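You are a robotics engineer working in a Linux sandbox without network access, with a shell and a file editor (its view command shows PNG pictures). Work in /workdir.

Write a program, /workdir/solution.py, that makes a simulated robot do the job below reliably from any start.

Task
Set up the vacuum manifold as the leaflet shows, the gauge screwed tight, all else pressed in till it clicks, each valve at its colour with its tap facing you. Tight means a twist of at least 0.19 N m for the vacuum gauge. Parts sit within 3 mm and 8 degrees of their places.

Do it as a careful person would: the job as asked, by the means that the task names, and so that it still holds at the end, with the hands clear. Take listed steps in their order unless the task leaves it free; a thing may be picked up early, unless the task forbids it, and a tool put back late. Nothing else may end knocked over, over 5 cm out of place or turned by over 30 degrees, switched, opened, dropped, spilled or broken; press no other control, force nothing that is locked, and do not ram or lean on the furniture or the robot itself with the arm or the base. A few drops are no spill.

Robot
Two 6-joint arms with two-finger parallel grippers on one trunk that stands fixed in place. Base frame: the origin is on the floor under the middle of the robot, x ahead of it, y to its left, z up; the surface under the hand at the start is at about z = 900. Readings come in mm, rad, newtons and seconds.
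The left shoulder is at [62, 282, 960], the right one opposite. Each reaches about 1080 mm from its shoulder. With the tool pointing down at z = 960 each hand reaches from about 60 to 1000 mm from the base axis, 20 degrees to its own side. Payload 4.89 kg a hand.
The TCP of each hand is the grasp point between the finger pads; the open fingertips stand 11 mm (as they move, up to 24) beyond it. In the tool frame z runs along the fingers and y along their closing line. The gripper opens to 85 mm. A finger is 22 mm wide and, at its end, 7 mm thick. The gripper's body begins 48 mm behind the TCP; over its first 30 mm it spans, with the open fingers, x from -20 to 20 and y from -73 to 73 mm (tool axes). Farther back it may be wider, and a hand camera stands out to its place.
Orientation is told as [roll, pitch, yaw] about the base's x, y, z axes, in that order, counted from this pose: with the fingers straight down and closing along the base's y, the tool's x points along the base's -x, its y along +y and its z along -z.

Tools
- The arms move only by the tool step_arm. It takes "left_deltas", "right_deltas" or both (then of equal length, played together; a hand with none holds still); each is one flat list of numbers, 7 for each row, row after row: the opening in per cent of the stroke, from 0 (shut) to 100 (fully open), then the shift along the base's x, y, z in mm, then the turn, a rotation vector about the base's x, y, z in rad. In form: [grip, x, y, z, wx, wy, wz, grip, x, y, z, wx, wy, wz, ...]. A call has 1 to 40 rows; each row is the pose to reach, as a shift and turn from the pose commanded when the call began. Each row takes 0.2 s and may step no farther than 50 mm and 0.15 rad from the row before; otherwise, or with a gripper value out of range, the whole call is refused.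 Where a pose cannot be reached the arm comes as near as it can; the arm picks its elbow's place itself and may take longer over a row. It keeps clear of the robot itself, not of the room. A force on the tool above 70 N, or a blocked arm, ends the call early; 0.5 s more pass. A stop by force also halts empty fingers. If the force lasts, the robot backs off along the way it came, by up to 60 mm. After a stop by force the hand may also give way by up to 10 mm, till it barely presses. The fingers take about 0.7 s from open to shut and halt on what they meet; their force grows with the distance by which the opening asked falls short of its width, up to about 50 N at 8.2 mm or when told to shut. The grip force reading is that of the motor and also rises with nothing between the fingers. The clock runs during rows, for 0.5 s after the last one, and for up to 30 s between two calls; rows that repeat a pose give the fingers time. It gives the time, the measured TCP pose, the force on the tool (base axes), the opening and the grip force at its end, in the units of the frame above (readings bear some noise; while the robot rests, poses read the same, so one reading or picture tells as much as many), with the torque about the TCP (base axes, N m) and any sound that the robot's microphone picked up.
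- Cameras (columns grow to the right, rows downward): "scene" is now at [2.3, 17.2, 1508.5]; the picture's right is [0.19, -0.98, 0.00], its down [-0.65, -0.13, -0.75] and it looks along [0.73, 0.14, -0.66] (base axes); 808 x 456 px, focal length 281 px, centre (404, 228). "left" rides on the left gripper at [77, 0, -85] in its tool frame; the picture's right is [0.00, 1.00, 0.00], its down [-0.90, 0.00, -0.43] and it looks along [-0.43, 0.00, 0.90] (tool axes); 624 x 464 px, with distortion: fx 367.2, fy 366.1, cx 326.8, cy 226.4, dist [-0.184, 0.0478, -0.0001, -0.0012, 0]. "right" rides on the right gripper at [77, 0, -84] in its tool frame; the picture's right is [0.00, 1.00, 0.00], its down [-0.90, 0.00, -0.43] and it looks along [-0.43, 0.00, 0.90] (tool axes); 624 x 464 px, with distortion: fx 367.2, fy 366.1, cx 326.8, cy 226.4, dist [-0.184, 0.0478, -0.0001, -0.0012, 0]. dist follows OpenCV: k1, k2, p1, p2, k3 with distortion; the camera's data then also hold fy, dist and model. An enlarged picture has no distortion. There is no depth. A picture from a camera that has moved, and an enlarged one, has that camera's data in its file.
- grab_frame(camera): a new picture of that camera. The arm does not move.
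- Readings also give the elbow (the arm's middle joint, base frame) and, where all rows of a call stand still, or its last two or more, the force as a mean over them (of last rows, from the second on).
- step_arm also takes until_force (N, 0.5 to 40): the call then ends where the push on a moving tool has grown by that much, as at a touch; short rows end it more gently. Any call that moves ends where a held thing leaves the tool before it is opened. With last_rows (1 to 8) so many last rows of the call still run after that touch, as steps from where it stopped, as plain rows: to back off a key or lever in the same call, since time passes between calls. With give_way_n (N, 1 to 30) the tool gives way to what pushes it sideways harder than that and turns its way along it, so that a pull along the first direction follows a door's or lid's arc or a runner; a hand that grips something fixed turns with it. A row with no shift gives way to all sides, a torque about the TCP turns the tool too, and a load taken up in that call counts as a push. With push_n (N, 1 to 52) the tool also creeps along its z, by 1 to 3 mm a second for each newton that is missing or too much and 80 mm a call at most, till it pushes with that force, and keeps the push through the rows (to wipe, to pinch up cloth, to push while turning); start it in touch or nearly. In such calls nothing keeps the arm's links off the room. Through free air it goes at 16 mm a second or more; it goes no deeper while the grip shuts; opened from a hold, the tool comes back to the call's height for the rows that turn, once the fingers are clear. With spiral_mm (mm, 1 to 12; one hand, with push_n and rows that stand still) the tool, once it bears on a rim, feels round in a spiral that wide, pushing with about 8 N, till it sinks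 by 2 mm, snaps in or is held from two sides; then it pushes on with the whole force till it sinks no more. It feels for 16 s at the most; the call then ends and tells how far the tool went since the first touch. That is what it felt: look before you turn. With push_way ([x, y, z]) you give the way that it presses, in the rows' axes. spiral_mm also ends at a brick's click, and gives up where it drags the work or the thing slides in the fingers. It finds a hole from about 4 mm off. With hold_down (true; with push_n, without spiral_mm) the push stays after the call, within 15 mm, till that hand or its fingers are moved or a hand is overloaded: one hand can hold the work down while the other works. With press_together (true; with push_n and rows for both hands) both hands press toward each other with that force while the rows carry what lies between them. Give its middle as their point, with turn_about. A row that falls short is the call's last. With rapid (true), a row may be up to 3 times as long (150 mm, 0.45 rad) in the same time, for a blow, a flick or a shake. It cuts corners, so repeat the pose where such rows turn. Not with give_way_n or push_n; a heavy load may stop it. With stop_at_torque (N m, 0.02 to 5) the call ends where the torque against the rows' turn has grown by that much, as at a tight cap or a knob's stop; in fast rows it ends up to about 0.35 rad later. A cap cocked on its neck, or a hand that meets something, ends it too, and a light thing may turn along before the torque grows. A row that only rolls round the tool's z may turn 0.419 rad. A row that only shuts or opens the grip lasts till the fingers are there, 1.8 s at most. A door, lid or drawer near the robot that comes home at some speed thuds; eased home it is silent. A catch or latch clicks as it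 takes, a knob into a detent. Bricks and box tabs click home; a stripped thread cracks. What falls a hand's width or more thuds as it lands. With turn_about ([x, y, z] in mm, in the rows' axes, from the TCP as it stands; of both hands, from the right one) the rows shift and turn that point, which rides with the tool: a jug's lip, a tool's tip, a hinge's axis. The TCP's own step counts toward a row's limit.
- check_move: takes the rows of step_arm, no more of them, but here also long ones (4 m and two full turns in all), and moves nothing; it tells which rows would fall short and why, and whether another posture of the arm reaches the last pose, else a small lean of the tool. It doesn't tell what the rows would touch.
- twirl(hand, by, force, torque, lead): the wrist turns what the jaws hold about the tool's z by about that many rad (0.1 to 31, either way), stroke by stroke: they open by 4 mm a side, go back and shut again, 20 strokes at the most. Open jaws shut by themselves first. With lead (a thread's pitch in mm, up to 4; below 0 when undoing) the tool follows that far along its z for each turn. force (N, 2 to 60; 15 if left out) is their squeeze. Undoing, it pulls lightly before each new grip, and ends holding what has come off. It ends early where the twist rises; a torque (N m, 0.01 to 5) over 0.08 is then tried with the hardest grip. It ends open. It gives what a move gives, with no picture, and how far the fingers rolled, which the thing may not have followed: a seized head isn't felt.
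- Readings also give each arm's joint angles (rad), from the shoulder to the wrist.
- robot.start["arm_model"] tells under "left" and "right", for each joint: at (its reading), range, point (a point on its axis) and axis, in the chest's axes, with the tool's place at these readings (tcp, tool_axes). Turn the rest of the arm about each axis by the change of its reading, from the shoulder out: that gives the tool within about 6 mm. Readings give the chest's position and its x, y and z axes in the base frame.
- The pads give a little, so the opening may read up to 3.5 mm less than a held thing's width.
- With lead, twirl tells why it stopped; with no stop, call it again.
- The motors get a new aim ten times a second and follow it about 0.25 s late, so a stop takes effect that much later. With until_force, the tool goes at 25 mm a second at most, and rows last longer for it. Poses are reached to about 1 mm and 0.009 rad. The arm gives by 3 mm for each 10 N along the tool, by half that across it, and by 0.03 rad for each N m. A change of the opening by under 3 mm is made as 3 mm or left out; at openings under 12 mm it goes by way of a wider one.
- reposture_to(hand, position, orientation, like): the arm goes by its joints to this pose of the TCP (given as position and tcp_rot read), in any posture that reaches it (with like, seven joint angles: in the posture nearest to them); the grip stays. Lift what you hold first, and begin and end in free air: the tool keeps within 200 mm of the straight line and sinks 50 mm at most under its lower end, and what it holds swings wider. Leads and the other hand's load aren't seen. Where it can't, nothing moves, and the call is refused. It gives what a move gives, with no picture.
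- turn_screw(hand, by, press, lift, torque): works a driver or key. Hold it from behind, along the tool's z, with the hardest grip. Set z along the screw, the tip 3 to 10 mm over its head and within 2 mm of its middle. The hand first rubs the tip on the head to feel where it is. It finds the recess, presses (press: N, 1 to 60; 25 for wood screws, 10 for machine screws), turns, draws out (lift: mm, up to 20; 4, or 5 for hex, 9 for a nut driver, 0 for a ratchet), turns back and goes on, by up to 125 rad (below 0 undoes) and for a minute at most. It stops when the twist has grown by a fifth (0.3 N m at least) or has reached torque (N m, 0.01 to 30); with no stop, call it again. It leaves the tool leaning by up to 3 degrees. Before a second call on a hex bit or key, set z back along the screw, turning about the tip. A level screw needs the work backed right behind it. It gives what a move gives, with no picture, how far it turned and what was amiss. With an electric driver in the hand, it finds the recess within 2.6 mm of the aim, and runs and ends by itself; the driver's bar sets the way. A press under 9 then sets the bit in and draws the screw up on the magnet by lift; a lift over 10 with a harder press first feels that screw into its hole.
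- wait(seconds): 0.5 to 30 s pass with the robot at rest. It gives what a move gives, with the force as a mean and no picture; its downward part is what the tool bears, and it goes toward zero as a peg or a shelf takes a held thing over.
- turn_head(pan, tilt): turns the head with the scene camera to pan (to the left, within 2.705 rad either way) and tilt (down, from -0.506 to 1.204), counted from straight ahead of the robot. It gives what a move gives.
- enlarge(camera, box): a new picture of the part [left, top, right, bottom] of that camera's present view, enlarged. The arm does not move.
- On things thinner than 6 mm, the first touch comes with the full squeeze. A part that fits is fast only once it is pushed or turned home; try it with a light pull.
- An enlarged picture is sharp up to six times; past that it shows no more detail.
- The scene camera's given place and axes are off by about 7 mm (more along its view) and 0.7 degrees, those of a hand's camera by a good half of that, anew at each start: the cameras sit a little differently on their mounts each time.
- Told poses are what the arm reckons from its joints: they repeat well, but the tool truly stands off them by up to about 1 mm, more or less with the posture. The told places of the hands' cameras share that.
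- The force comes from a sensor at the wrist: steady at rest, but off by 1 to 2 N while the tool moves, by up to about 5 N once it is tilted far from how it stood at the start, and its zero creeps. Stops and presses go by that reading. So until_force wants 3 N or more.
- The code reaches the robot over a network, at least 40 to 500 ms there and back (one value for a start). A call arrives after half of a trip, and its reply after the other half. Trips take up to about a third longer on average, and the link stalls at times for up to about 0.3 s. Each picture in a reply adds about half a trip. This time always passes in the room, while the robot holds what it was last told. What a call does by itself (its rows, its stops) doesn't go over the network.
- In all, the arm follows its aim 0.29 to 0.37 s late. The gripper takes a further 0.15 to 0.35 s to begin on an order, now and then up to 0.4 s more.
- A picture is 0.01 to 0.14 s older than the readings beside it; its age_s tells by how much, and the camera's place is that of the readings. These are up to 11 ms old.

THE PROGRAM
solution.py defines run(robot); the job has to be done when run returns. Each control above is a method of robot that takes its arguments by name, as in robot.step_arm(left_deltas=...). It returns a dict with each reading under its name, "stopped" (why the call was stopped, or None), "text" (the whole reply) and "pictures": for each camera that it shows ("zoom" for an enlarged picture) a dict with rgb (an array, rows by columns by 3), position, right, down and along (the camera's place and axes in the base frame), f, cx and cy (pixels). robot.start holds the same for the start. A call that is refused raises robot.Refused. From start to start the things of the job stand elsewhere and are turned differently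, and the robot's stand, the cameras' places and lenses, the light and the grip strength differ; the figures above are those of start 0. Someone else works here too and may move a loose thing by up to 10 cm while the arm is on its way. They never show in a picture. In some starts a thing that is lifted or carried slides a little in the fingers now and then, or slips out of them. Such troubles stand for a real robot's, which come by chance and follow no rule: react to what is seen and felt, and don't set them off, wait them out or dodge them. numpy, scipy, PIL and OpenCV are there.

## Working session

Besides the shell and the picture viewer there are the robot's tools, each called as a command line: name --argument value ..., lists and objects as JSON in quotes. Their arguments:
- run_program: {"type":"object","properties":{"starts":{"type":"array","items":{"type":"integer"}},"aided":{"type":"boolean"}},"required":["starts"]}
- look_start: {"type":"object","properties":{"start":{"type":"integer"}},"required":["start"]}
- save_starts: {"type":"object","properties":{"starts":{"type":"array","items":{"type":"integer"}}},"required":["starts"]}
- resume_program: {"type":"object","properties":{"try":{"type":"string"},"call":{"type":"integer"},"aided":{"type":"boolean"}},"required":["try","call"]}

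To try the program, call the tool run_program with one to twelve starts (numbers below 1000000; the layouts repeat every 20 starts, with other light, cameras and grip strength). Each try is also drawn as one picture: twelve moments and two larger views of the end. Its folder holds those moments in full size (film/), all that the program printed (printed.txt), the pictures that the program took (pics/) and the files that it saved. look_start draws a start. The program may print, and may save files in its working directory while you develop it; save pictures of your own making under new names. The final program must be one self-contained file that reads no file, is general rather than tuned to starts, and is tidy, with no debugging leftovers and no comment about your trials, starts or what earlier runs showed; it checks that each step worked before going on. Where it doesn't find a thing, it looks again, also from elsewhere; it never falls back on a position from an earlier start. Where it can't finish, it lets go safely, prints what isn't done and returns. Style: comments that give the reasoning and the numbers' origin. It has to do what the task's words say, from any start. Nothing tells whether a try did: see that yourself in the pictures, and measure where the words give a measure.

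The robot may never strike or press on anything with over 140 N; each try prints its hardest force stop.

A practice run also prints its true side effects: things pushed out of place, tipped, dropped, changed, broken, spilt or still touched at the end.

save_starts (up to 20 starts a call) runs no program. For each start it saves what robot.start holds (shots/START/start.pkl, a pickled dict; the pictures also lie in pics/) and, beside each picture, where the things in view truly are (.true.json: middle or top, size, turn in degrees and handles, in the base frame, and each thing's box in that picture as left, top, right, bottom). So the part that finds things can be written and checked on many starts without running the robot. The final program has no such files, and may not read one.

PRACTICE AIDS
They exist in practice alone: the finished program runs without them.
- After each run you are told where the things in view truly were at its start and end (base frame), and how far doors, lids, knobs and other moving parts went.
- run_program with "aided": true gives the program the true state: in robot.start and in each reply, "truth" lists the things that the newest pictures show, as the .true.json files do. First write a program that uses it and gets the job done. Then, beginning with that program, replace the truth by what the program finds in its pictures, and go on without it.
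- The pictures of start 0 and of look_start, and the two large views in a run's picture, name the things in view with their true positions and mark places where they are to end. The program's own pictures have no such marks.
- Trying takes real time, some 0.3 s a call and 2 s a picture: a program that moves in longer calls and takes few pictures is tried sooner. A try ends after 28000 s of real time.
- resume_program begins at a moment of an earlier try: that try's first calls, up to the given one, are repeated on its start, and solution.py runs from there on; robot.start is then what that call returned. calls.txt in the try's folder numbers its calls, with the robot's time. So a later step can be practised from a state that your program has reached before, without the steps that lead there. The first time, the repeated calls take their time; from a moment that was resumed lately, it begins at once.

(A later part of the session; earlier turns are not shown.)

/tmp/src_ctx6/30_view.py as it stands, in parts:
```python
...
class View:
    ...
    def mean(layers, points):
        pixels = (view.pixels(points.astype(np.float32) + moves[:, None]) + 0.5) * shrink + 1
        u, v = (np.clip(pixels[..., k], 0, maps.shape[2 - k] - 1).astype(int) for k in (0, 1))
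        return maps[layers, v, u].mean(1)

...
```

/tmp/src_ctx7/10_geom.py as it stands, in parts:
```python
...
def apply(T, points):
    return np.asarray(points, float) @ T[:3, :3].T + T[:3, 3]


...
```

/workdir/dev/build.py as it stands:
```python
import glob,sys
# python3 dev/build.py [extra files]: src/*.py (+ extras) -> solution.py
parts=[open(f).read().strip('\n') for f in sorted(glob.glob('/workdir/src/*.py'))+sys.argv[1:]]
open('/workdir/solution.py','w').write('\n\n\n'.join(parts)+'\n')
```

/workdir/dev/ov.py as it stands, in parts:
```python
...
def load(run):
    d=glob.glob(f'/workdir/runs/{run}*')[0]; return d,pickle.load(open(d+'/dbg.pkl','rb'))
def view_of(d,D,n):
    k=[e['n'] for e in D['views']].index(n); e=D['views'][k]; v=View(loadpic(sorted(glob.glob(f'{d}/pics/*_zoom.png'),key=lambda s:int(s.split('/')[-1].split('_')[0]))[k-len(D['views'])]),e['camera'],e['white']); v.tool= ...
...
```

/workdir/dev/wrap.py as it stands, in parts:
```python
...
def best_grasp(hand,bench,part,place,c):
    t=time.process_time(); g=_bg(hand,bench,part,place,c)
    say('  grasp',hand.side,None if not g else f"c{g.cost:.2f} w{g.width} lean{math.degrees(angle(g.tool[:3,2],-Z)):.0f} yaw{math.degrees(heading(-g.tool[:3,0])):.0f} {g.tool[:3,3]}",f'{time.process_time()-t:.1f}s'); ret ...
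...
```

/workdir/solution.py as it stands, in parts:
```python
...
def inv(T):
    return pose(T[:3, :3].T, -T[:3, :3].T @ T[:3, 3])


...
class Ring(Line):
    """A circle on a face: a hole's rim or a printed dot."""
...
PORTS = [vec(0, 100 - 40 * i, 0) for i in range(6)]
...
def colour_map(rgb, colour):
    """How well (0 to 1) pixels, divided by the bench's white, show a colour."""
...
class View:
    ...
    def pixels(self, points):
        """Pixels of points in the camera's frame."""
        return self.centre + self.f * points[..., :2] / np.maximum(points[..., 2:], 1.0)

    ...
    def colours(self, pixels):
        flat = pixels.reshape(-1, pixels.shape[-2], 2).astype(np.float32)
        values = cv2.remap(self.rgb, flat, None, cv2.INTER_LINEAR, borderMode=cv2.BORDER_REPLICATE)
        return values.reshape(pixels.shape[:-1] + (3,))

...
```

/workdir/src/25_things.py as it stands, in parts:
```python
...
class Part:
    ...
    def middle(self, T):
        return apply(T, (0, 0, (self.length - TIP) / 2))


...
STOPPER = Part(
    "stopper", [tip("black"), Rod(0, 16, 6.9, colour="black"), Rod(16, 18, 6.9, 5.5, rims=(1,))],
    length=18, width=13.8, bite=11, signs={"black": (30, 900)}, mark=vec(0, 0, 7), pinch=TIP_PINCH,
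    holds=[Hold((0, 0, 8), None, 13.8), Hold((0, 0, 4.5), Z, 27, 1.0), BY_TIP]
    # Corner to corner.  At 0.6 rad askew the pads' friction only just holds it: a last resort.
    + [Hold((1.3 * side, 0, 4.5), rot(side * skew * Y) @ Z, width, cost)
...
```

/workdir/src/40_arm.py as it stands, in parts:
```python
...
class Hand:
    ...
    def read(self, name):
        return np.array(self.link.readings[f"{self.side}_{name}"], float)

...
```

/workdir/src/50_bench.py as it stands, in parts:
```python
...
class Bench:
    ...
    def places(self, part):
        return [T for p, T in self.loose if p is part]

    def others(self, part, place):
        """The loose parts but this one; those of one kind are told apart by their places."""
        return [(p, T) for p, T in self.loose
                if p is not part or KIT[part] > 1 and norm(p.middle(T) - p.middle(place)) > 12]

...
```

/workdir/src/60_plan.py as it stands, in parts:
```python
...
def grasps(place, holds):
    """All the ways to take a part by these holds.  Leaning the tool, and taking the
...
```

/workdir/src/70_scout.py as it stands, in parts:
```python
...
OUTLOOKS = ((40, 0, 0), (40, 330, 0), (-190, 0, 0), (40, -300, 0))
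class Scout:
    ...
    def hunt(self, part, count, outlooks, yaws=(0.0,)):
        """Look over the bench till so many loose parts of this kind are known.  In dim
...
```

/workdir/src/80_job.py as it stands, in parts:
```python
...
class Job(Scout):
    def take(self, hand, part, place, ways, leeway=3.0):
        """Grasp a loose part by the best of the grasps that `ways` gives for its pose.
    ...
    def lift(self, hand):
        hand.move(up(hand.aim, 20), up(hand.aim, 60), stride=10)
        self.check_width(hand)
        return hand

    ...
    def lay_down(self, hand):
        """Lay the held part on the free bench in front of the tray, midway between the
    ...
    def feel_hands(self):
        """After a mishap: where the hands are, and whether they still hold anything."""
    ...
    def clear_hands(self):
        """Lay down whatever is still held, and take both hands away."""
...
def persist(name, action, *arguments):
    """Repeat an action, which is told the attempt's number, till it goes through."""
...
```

```bash
cd /workdir && cat > dev/x11.py <<'EOF'
# forced lengthwise / askew holds of a stopper: take, lay down, measure
def main(robot):
    j=Job(robot); b=j.bench; part=STOPPER
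    persist('look',j.get_ready)
    j.hunt(part,2,OUTLOOKS)
    def cost(T):
        g=best_grasp(j.left,b,part,T,grasps(T,part.holds)); return g.cost if g else -1
    place=max(b.places(part),key=cost); rest=b.others(part,place); out=[]
    H=part.holds
    for holds in [H]+[[H[k]] for k in (4,6,3,5,1,4,6,4,6)]:
        try:
            j.take(j.left,part,place,lambda T:grasps(T,holds),leeway=np.inf); w=j.left.width; f=j.left.read('gripper_force')
            j.lay_down(j.lift(j.left))
            place=b.places(part)[-1]; m=part.middle(place)
            out.append(f"{holds[0].width if len(holds)==1 else 'N'}>{w}/{f:.0f}N@{m[0]-apply(b.tray,(-225,0,0))[0]:.0f},{m[1]:.0f}")
        except Trouble as e:
            out.append('FAIL '+str(e)[:40]); j.feel_hands(); j.hunt(part,2,OUTLOOKS); place=b.places(part)[-1]
    for k in range(0,len(out),4): print('!!',*out[k:k+4])
    j.clear_hands()
EOF
python3 dev/build.py dev/wrap.py dev/x11.py
```

```text
(no output)
```

run_program --starts '[0,19,8]' --aided true

```text
start 0: the program ran to its end; ended at 460 s after 203 calls; force stops 0; side effects: none; picture: runs/031_start0/film.png
truly, at the start (base frame, mm): vacuum gauge middle [657.0, -248.0, 950.0], turned -90.0 degrees; luer stopper middle [635.0, 515.0, 911.0], turned 25.0 degrees; luer stopper middle [709.0, 73.0, 911.0], turned -106.0 degrees; red luer valve middle [661.0, 306.0, 912.0], turned -45.0 degrees; yellow luer valve middle [617.0, 465.0, 931.0], turned -90.0 degrees; green luer valve middle [687.0, 465.0, 931.0], turned -90.0 degrees; blue luer valve middle [557.0, 349.0, 912.0], turned 72.0 degrees; binding column middle [622.0, -140.0, 942.0], turned -90.0 degrees; binding column middle [622.0, -190.0, 942.0], turned -90.0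 degrees; binding column middle [692.0, -140.0, 942.0], turned -90.0 degrees; binding column middle [692.0, -190.0, 942.0], turned -90.0 degrees; vacuum manifold middle [607.0, 108.0, 934.0], turned -90.0 degrees; valve holder middle [657.0, 410.0, 912.0], turned -90.0 degrees; manifold tray middle [657.0, 110.0, 906.0], turned -90.0 degrees
truly, at the end (base frame, mm): vacuum gauge middle [657.0, -248.0, 950.0], turned -90.0 degrees; luer stopper middle [433.0, -1.0, 907.0], turned -167.0 degrees; luer stopper middle [707.0, 74.0, 911.0], turned 162.0 degrees; red luer valve middle [661.0, 306.0, 912.0], turned -45.0 degrees; yellow luer valve middle [618.0, 465.0, 931.0], turned -90.0 degrees; green luer valve middle [688.0, 465.0, 931.0], turned -90.0 degrees; blue luer valve middle [557.0, 349.0, 912.0], turned 72.0 degrees; binding column middle [622.0, -140.0, 942.0], turned -90.0 degrees; binding column middle [622.0, -190.0, 942.0], turned -90.0 degrees; binding column middle [692.0, -140.0, 942.0], turned -90.0 degrees; binding column middle [692.0, -190.0, 942.0], turned -90.0 degrees; valve holder middle [657.0, 410.0, 912.0], turned -90.0 degrees; column holder middle [657.0, -190.0, 921.0], turned -90.0 degrees; vacuum manifold middle [607.0, 108.0, 934.0], turned -90.0 degrees
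truly, parts that move: rear unit fourth drawer slides from 0 (shut) to 300 (open) mm: 0 at the start, 0 to 0 on the way, 0 at the end
 76  182.2  !! the left arm was stopped: stopped in row 3 (left hand): the held thing left the tool; the commanded pose 
!! N>12.5/50N@-0,1 26.8>26.5/16N@0,-1 FAIL the left arm was stopped: stopped in row 28.1>27.6/17N@3,-0
!! 28.1>27.6/16N@-6,-3 27>27.3/18N@-1,-2 26.8>26.0/16N@0,-1 26.8>26.5/16N@-4,-1
!! 26.8>26.5/17N@0,-0 26.8>26.5/18N@0,-1
cpu 57

start 19: the program ran to its end; ended at 357 s after 196 calls; force stops 0; side effects: none; picture: runs/031_start19/film.png
truly, at the start (base frame, mm): vacuum gauge middle [707.0, -298.0, 950.0], turned -90.0 degrees; luer stopper middle [810.0, 43.0, 911.0], turned -97.0 degrees; luer stopper middle [582.0, 121.0, 911.0], turned -49.0 degrees; red luer valve middle [785.0, 392.0, 912.0], turned -70.0 degrees; yellow luer valve middle [692.0, 470.0, 918.0], turned -113.0 degrees; green luer valve middle [745.0, 477.0, 918.0], turned -59.0 degrees; blue luer valve middle [619.0, 441.0, 912.0], turned 120.0 degrees; binding column middle [672.0, -190.0, 942.0], turned -90.0 degrees; binding column middle [672.0, -240.0, 942.0], turned -90.0 degrees; binding column middle [742.0, -190.0, 942.0], turned -90.0 degrees; binding column middle [742.0, -240.0, 942.0], turned -90.0 degrees; vacuum manifold middle [657.0, 58.0, 934.0], turned -90.0 degrees; valve holder middle [707.0, 360.0, 912.0], turned -90.0 degrees; manifold tray middle [707.0, 60.0, 906.0], turned -90.0 degrees; column holder middle [707.0, -240.0, 921.0], turned -90.0 degrees
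truly, at the end (base frame, mm): vacuum gauge middle [707.0, -298.0, 950.0], turned -90.0 degrees; luer stopper middle [810.0, 43.0, 911.0], turned -97.0 degrees; luer stopper middle [468.0, -50.0, 907.0], turned -167.0 degrees; red luer valve middle [785.0, 392.0, 912.0], turned -70.0 degrees; yellow luer valve middle [692.0, 470.0, 918.0], turned -113.0 degrees; green luer valve middle [745.0, 477.0, 918.0], turned -59.0 degrees; blue luer valve middle [619.0, 441.0, 912.0], turned 120.0 degrees; binding column middle [672.0, -190.0, 942.0], turned -90.0 degrees; binding column middle [672.0, -240.0, 942.0], turned -90.0 degrees; binding column middle [742.0, -190.0, 942.0], turned -90.0 degrees; binding column middle [742.0, -240.0, 942.0], turned -90.0 degrees; valve holder middle [707.0, 360.0, 912.0], turned -90.0 degrees; column holder middle [707.0, -240.0, 921.0], turned -90.0 degrees
truly, parts that move: rear unit fourth drawer slides from 0 (shut) to 300 (open) mm: 0 at the start, 0 to 0 on the way, 0 at the end
!! N>5.2/44N@-2,0 26.8>26.0/18N@1,-1 26.8>26.5/18N@0,1 28.1>27.6/17N@-6,6
!! 28.1>27.6/18N@9,-4 27>27.2/16N@-4,6 26.8>26.5/17N@-2,3 26.8>26.0/17N@-2,3
!! 26.8>26.5/18N@-1,1 FAIL the left arm was stopped: stopped in row
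cpu 55

start 8: the program ran to its end; ended at 310 s after 171 calls; force stops 0; side effects: none; picture: runs/031_start8/film.png
truly, at the start (base frame, mm): vacuum gauge middle [807.0, -248.0, 950.0], turned -90.0 degrees; luer stopper middle [857.0, 87.0, 911.0], turned -112.0 degrees; luer stopper middle [786.0, 504.0, 911.0], turned 64.0 degrees; red luer valve middle [835.0, 305.0, 912.0], turned -52.0 degrees; yellow luer valve middle [695.0, 453.0, 912.0], turned -91.0 degrees; green luer valve middle [880.0, 438.0, 912.0], turned 177.0 degrees; blue luer valve middle [729.0, 300.0, 912.0], turned 33.0 degrees; binding column middle [772.0, -140.0, 942.0], turned -90.0 degrees; binding column middle [772.0, -190.0, 942.0], turned -90.0 degrees; binding column middle [842.0, -140.0, 942.0], turned -90.0 degrees; binding column middle [842.0, -190.0, 942.0], turned -90.0 degrees; vacuum manifold middle [757.0, 108.0, 934.0], turned -90.0 degrees
truly, at the end (base frame, mm): vacuum gauge middle [807.0, -248.0, 950.0], turned -90.0 degrees; luer stopper middle [857.0, 87.0, 911.0], turned -112.0 degrees; luer stopper middle [582.0, 0.0, 907.0], turned -120.0 degrees; red luer valve middle [835.0, 305.0, 912.0], turned -52.0 degrees; yellow luer valve middle [695.0, 453.0, 912.0], turned -91.0 degrees; green luer valve middle [880.0, 438.0, 912.0], turned 177.0 degrees; blue luer valve middle [729.0, 300.0, 912.0], turned 33.0 degrees; binding column middle [772.0, -140.0, 942.0], turned -90.0 degrees; binding column middle [772.0, -190.0, 942.0], turned -90.0 degrees; binding column middle [842.0, -140.0, 942.0], turned -90.0 degrees; binding column middle [842.0, -190.0, 942.0], turned -90.0 degrees
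truly, parts that move: rear unit fourth drawer slides from 0 (shut) to 300 (open) mm: 0 at the start, 0 to 0 on the way, 0 at the end
!! N>27.5/22N@-1,-2 26.8>26.0/20N@-2,-4 26.8>26.0/17N@1,5 28.1>27.5/16N@-0,1
!! 28.1>27.5/21N@3,6 27>26.9/16N@1,4 26.8>26.5/21N@-1,1 26.8>26.5/17N@0,0
!! 26.8>26.5/17N@-2,1 26.8>26.5/17N@1,0
cpu 27
```

```bash
cd /workdir; grep -h "FAIL\|left the tool" runs/031_start19/log.txt runs/031_start0/log.txt | cut -c1-200 | head -6;  grep "STEP\|fit check_manifold\| press \|entered" runs/030_start56/log.txt | cut -c1-125 | sed 's/\[.col.*//' | sed -n 1,70p
```

```text
166  321.5   . step_arm left stopped in row 6 (left hand): the held thing left the tool; the commanded p [] [482.0, 1.7, 982.5] [-0.4, 0.1, -0.5]
!! 26.8>26.5/18N@-1,1 FAIL the left arm was stopped: stopped in row
 76  182.2    . step_arm left stopped in row 3 (left hand): the held thing left the tool; the commanded p [] [432.0, -0.8, 950.5] [-0.7, -1.3, 1.4]
 76  182.2  !! the left arm was stopped: stopped in row 3 (left hand): the held thing left the tool; the commanded pose is now the measured one
!! N>12.5/50N@-0,1 26.8>26.5/16N@0,-1 FAIL the left arm was stopped: stopped in row 28.1>27.6/17N@3,-0
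 36   41.5 STEP the gauge 0 
 48   83.5     fit check_manifold None 0.86 [660.12  95.89 964.83] d [-0.82 -0.01  0.97] [-0.1 -0.   0.2]
 50   87.9    entered [ 0.46 -0.04  4.99] [ 0.2 -0.6  1.1]
 79  226.8    fit check_manifold manifold 0.73 [658.2   95.13 965.34] d [-1.92 -0.76  0.51] [-0.2 -0.1  0.5]
 80  226.8 STEP the stopper in port 3 0 
120  322.4     fit check_manifold manifold 0.83 [659.33  94.8  963.84] d [ 1.13 -0.34 -1.51] [0.1 0.  0. ]
126  332.6     press stopper 1.7:8 0.8:13* 0.8:20 0.8:1
126  332.6    entered [-0.06  0.73  0.84] [ 0.2 -0.8  1.4]
129  336.1    fit check_manifold manifold 0.83 [659.68  94.87 963.76] d [ 0.35  0.08 -0.07] [0.  0.  0.1]
130  336.1 STEP the stopper in port 6 0 
167  417.6     fit check_manifold manifold 0.76 [659.31  94.75 964.14] d [-0.37 -0.13  0.37] [-0.   0.  -0.1]
175  430.4     press stopper 1.8:9 1.7:15 1.7:20 1.5:28 0.5:33* 0.4:1
175  430.4    entered [-0.27  0.49  0.45] [ 0.1 -0.4  1.4]
178  433.9    fit check_manifold manifold 0.69 [659.59  94.62 963.99] d [ 0.27 -0.12 -0.15] [0. 0. 0.]
179  433.9 STEP the valve in port 1 0 
216  524.0     fit check_manifold manifold 0.85 [659.38  94.57 963.76] d [-0.21 -0.05 -0.22] [-0.  0. -0.]
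224  536.0     press red valve 6.4:7 5.5:13 4.4:18 0.7:17* 0.5:24 0.5:1
224  536.0    entered [0.14 0.5  0.49] [0.9 0.  1. ]
227  539.5    fit check_manifold manifold 0.82 [659.66  94.35 963.85] d [ 0.28 -0.22  0.08] [-0.  0.  0.]
228  539.5 STEP the valve in port 2 0 
267  633.1     fit check_manifold manifold 0.77 [659.7   94.63 963.85] d [0.04 0.28 0.  ] [ 0.  -0.1  0.1]
276  646.1     press yellow valve 7.5:7 6.9:13 5.6:17 5.1:24 3.9:29 -0.1:27* 0.0:1
276  646.1    entered [ 0.22 -0.05  0.  ] [ 0.6 -0.9  0.7]
279  649.8    fit check_manifold manifold 0.73 [659.73  94.74 963.95] d [0.03 0.11 0.1 ] [ 0.   0.  -0.1]
280  649.8 STEP the valve in port 4 0 
317  744.4     fit check_manifold manifold 0.72 [659.33  94.61 963.87] d [-0.4  -0.13 -0.07] [-0.1 -0.   0. ]
325  756.3     press green valve 6.7:6 5.8:13 5.1:17 3.9:22 0.2:23* 0.2:1
325  756.3    entered [ 0.32 -0.06  0.22] [ 0.3 -0.4  1. ]
328  759.8    fit check_manifold manifold 0.78 [659.64  94.5  964.02] d [ 0.31 -0.11  0.15] [ 0.2  0.1 -0. ]
329  759.8 STEP the valve in port 5 0 
368  853.2     fit check_manifold manifold 0.66 [659.65  94.55 964.11] d [0.   0.05 0.09] [ 0.  0. -0.]
376  864.9     press blue valve 7.4:7 6.9:12 5.9:16 5.0:22 0.4:20* 0.4:1
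376  864.9    entered [0.14 0.29 0.42] [2.9 0.1 0.7]
379  868.5    fit check_manifold manifold 0.69 [659.77  94.8  964.33] d [0.12 0.25 0.23] [ 0.1 -0.   0. ]
380  868.5 STEP the column on valve 1 0 
392  893.9     fit check_manifold manifold 0.72 [658.76  95.54 964.94] d [-1.01  0.74  0.61] [-0.1  0.1  0.1]
399  905.4     press column 1.0:5 0.0:10* -0.1:15 -0.1:22 -0.1:0
399  905.4    entered [-0.31 -0.32 -0.06] [ 0.6 -0.9  0.5]
402  909.1    fit check_manifold manifold 0.62 [658.9   95.3  965.49] d [ 0.15 -0.25  0.55] [-0.1 -0.   0.1]
403  909.1 STEP the column on valve 2 0 
413  927.9     fit check_manifold manifold 0.50 [659.12  95.59 965.13] d [ 0.21  0.29 -0.37] [-0.  0. -0.]
420  939.5     press column 1.2:6 0.1:12* 0.1:18 0.1:24 0.1:0
420  939.5    entered [-0.4  -0.46  0.05] [ 1.1 -0.1  0.5]
423  943.2    fit check_manifold manifold 0.51 [659.32  95.53 965.42] d [ 0.2  -0.05  0.29] [ 0.1 -0.   0. ]
424  943.2 STEP the column on valve 4 0 
435  963.6     fit check_manifold manifold 0.59 [659.07  95.39 965.21] d [-0.25 -0.15 -0.21] [-0.   0.1  0.1]
442  975.5     press column 0.8:8 -0.3:12* -0.4:17 -0.4:24 -0.3:0
442  975.5    entered [-0.15 -0.12 -0.3 ] [1.3 0.  0.3]
445  979.0    fit check_manifold manifold 0.58 [658.83  95.38 965.34] d [-0.24 -0.01  0.13] [-0.  0.  0.]
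446  979.0 STEP the column on valve 5 0 
457  999.0     fit check_manifold manifold 0.60 [659.01  95.5  964.97] d [ 0.18  0.12 -0.37] [-0.   0.1  0.1]
463 1009.2     press column 0.2:6 0.2:11 0.1:18 0.1:-3
463 1009.2    entered [-0.14  0.02  0.11] [ 0.4 -0.3 -2.6]
466 1012.6    fit check_manifold manifold 0.53 [658.69  95.59 965.11] d [-0.32  0.09  0.14] [ 0.   0.1 -0. ]
```

```bash
cd /workdir && for d in runs/030*; do echo $d $(grep -m1 -n "nip_up" $d/log.txt | awk '{print $2}') $(grep -m1 -A2 " twist [01]" $d/log.txt | cut -c1-130 | sed 's/sits_wrong.*//; s/fit check_manifold manifold//'); done; grep -h " press column" runs/030*/log.txt | grep -v '\*' | cut -c1-100 | head; awk '$1>=455' runs/030_start56/log.txt | cut -c1-170 | head -14
```

```text
runs/030_start55 54 79 231.4 twist 0.5 [ 760.9 -3.9 1003.2] 80 233.5 81 233.5 0.79 [761.23 144.49 963.78] d [-0.11 -0.65 0.11] [-0.3 0.2 0. ]
runs/030_start56 53 77 224.8 twist 0.62 [ 660.5 -54. 1007.6] 78 226.8 79 226.8 0.73 [658.2 95.13 965.34] d [-1.92 -0.76 0.51] [-0.2 -0.1 0.5]
runs/030_start57 53 75 216.1 twist 0.53 [ 610.7 -53.9 1004.9] 76 218.0 77 218.0 0.78 [610.3 94.78 963.87] d [-0.53 -0.21 0.2 ] [-0.3 0.2 0.1]
runs/030_start58 54 75 220.3 twist 0.57 [ 711.1 -54.2 1004. ] 76 222.3 77 222.3 0.77 [710.93 95.07 964.1 ] d [ 0.01 -0.33 0.63] [-0.1 0. -0.1]
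runs/030_start59 55 77 221.6 twist 0.61 [ 660.9 -53.2 1004.2] 78 223.8 79 223.8 0.74 [660.58 95.52 963.95] d [-0.36 -0.46 0.68] [-0.1 -0. -0.2]
runs/030_start60 56 80 242.0 twist 0.54 [ 610.3 -3.3 1004.1] 81 244.2 82 244.2 0.82 [610.49 144.8 964.13] d [-0.7 -0.95 -0.01] [-0.2 0.2 -0. ]
runs/030_start73 54 79 224.7 twist 0.64 [ 809.8 -4.6 1004.4] 80 226.8 81 226.8 0.82 [811.36 144.7 964.75] d [ 0.15 -0.25 0.71] [-0.1 0.1 -0.4]
404  934.3     press column 0.1:4 0.0:9 -0.1:15 -0.1:19 0.1:0
463 1009.2     press column 0.2:6 0.2:11 0.1:18 0.1:-3
431  938.4     press column 1.2:5 1.2:10 1.2:18 1.2:0
405  904.6     press column 0.3:6 0.3:10 0.4:17 0.3:22 0.2:2
373  870.2     press column -0.0:7 -0.1:13 -0.1:20 -0.2:24 0.3:2
456  999.0     fit check_load column 0.69 [ 660.09   35.33 1016.31] d [-0.07  0.1   0.22] [-0.2  0.4  0. ]
456  999.0     load w18.8 [ 0.19 -0.37 61.54] axis [-0.    0.01 -1.  ] tap [-0.7   0.71  0.01]
457  999.0     fit check_manifold manifold 0.60 [659.01  95.5  964.97] d [ 0.18  0.12 -0.37] [-0.   0.1  0.1]
457  999.0    home [ 660.24   35.08 1058.39]
457  999.0  enter right  
459 1004.0     . step_arm right stopped in row 11 (right hand): touch; the commanded pose now lies on the r ['heard: snap'] [660.1, 35.1, 1058.6] [0.3, 0.0, -1.4]
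459 1004.0   press_home right 
463 1009.2     press column 0.2:6 0.2:11 0.1:18 0.1:-3
463 1009.2    entered [-0.14  0.02  0.11] [ 0.4 -0.3 -2.6]
465 1012.6 sits_wrong right column 
466 1012.6    fit check_manifold manifold 0.53 [658.69  95.59 965.11] d [-0.32  0.09  0.14] [ 0.   0.1 -0. ]
467 1012.6    fit <genexpr> column 0.65 [659.81  35.51 997.23] d [-0.03 -0.01  0.26] [-0. -0. -0.]
467 1012.6    fit <genexpr> column 0.65 [659.81  35.51 997.24] d [-0.04 -0.01 -0.73] [-0. -0.  0.]
```

```bash
cd /workdir && python3 dev/build.py && cat > /tmp/o3.py <<'EOF'
__name__='x'
exec(open('/workdir/dev/ov.py').read())
res={}
for d in sorted(glob.glob('/workdir/runs/030*')+glob.glob('/workdir/runs/02[34]*')+glob.glob('/workdir/runs/022*')):
    k=int(d.split('start')[1])%20
    if k in res: continue
    D=pickle.load(open(d+'/dbg.pkl','rb'))
    f=[f for f in D['fits'] if f['who']=='locate' and f['name'] in('manifold',None)][0]
    v=view_of(d,D,f['n']); s=''
    for p in PORTS:
        px=v.pixels(apply(inv(f['camera'])@f['T'],Ring(p+(-21,0,-11.8),6.45).core)); c=v.colours(px)/v.white
        s+=max(('red','yellow','green','blue','dark'),key=lambda n:colour_map(c,n).mean())[0]
    res[k]=s
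print(sorted(res.items()))
EOF
python3 /tmp/o3.py; sed -n '/^class Job/,/def take_top/p' solution.py
```

```text
[(0, 'rydgbd'), (1, 'rydgbd'), (2, 'rydgbd'), (3, 'rydgbd'), (4, 'rydgbd'), (5, 'rydgbd'), (6, 'rydgbd'), (7, 'rydgbd'), (8, 'rydgbd'), (9, 'rydgbd'), (10, 'rydgbd'), (11, 'rydgbd'), (12, 'rydgbd'), (13, 'rydgbd'), (14, 'rydgbd'), (15, 'rydgbd'), (16, 'rydgbd'), (17, 'rydgbd'), (18, 'rydgbd'), (19, 'rydgbd')]
class Job(Scout):
    def take(self, hand, part, place, ways, leeway=3.0):
        """Grasp a loose part by the best of the grasps that `ways` gives for its pose.
        A width within `leeway` of the planned one shows that it hasn't turned."""
        bench = self.bench
        for look in range(4):
            grasp = best_grasp(hand, bench, part, place, ways(place))
            if not grasp:
                raise Trouble(f"the {hand.side} hand can't get at the {part.name}")
            hover, hand.opening = back(grasp.tool, HOVER), grasp.opening
            change = inv(hand.aim) @ hover
            if look and norm(change[:3, 3]) < 20 and norm(rotvec(change[:3, :3])) < 0.3:
                break
            self.go(hand, hover)
            place = self.find_again(hand, part, place)
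        else:
            raise Trouble(f"the {part.name} looks different each time")
        bench.failures.append(grasp.tool)  # till the part is in the hand
        hand.move(back(grasp.tool, HOVER - 10), stride=10)
        hand.approach(back(grasp.tool, 14))
        if hand.feel(grasp.tool):
            if norm(hand.aim[:3, 3] - grasp.tool[:3, 3]) > 2.5:
                hand.back_off(back(grasp.tool, HOVER))
                raise Trouble(f"the fingers met something beside the {part.name}")
            hand.move(back(hand.aim, 1))
        # Taken lengthwise or askew, a part may shoot out of a hard grip like a pip.
        hand.clasp(grasp.width if grasp.width > part.width else 0)
        if hand.empty or abs(hand.width - grasp.width) > leeway:
            self.let_go(hand, grasp.opening - hand.width)
            raise Trouble(f"the fingers didn't shut on the {part.name} as they should")
        bench.failures.pop()
        bench.forget(part, place)
        hand.part, hand.grasp = part, inv(hand.tool) @ place

    def take_top(self, part, place, seat):
```

```bash
cd /workdir && python3 dev/build.py && python3 dev/lint.py | tail -1 && cp solution.py dev/final_v1.py && grep -n "open(\|pickle\|truth" solution.py
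```

```text
max line 110 lines 2043 triple blank 0
```

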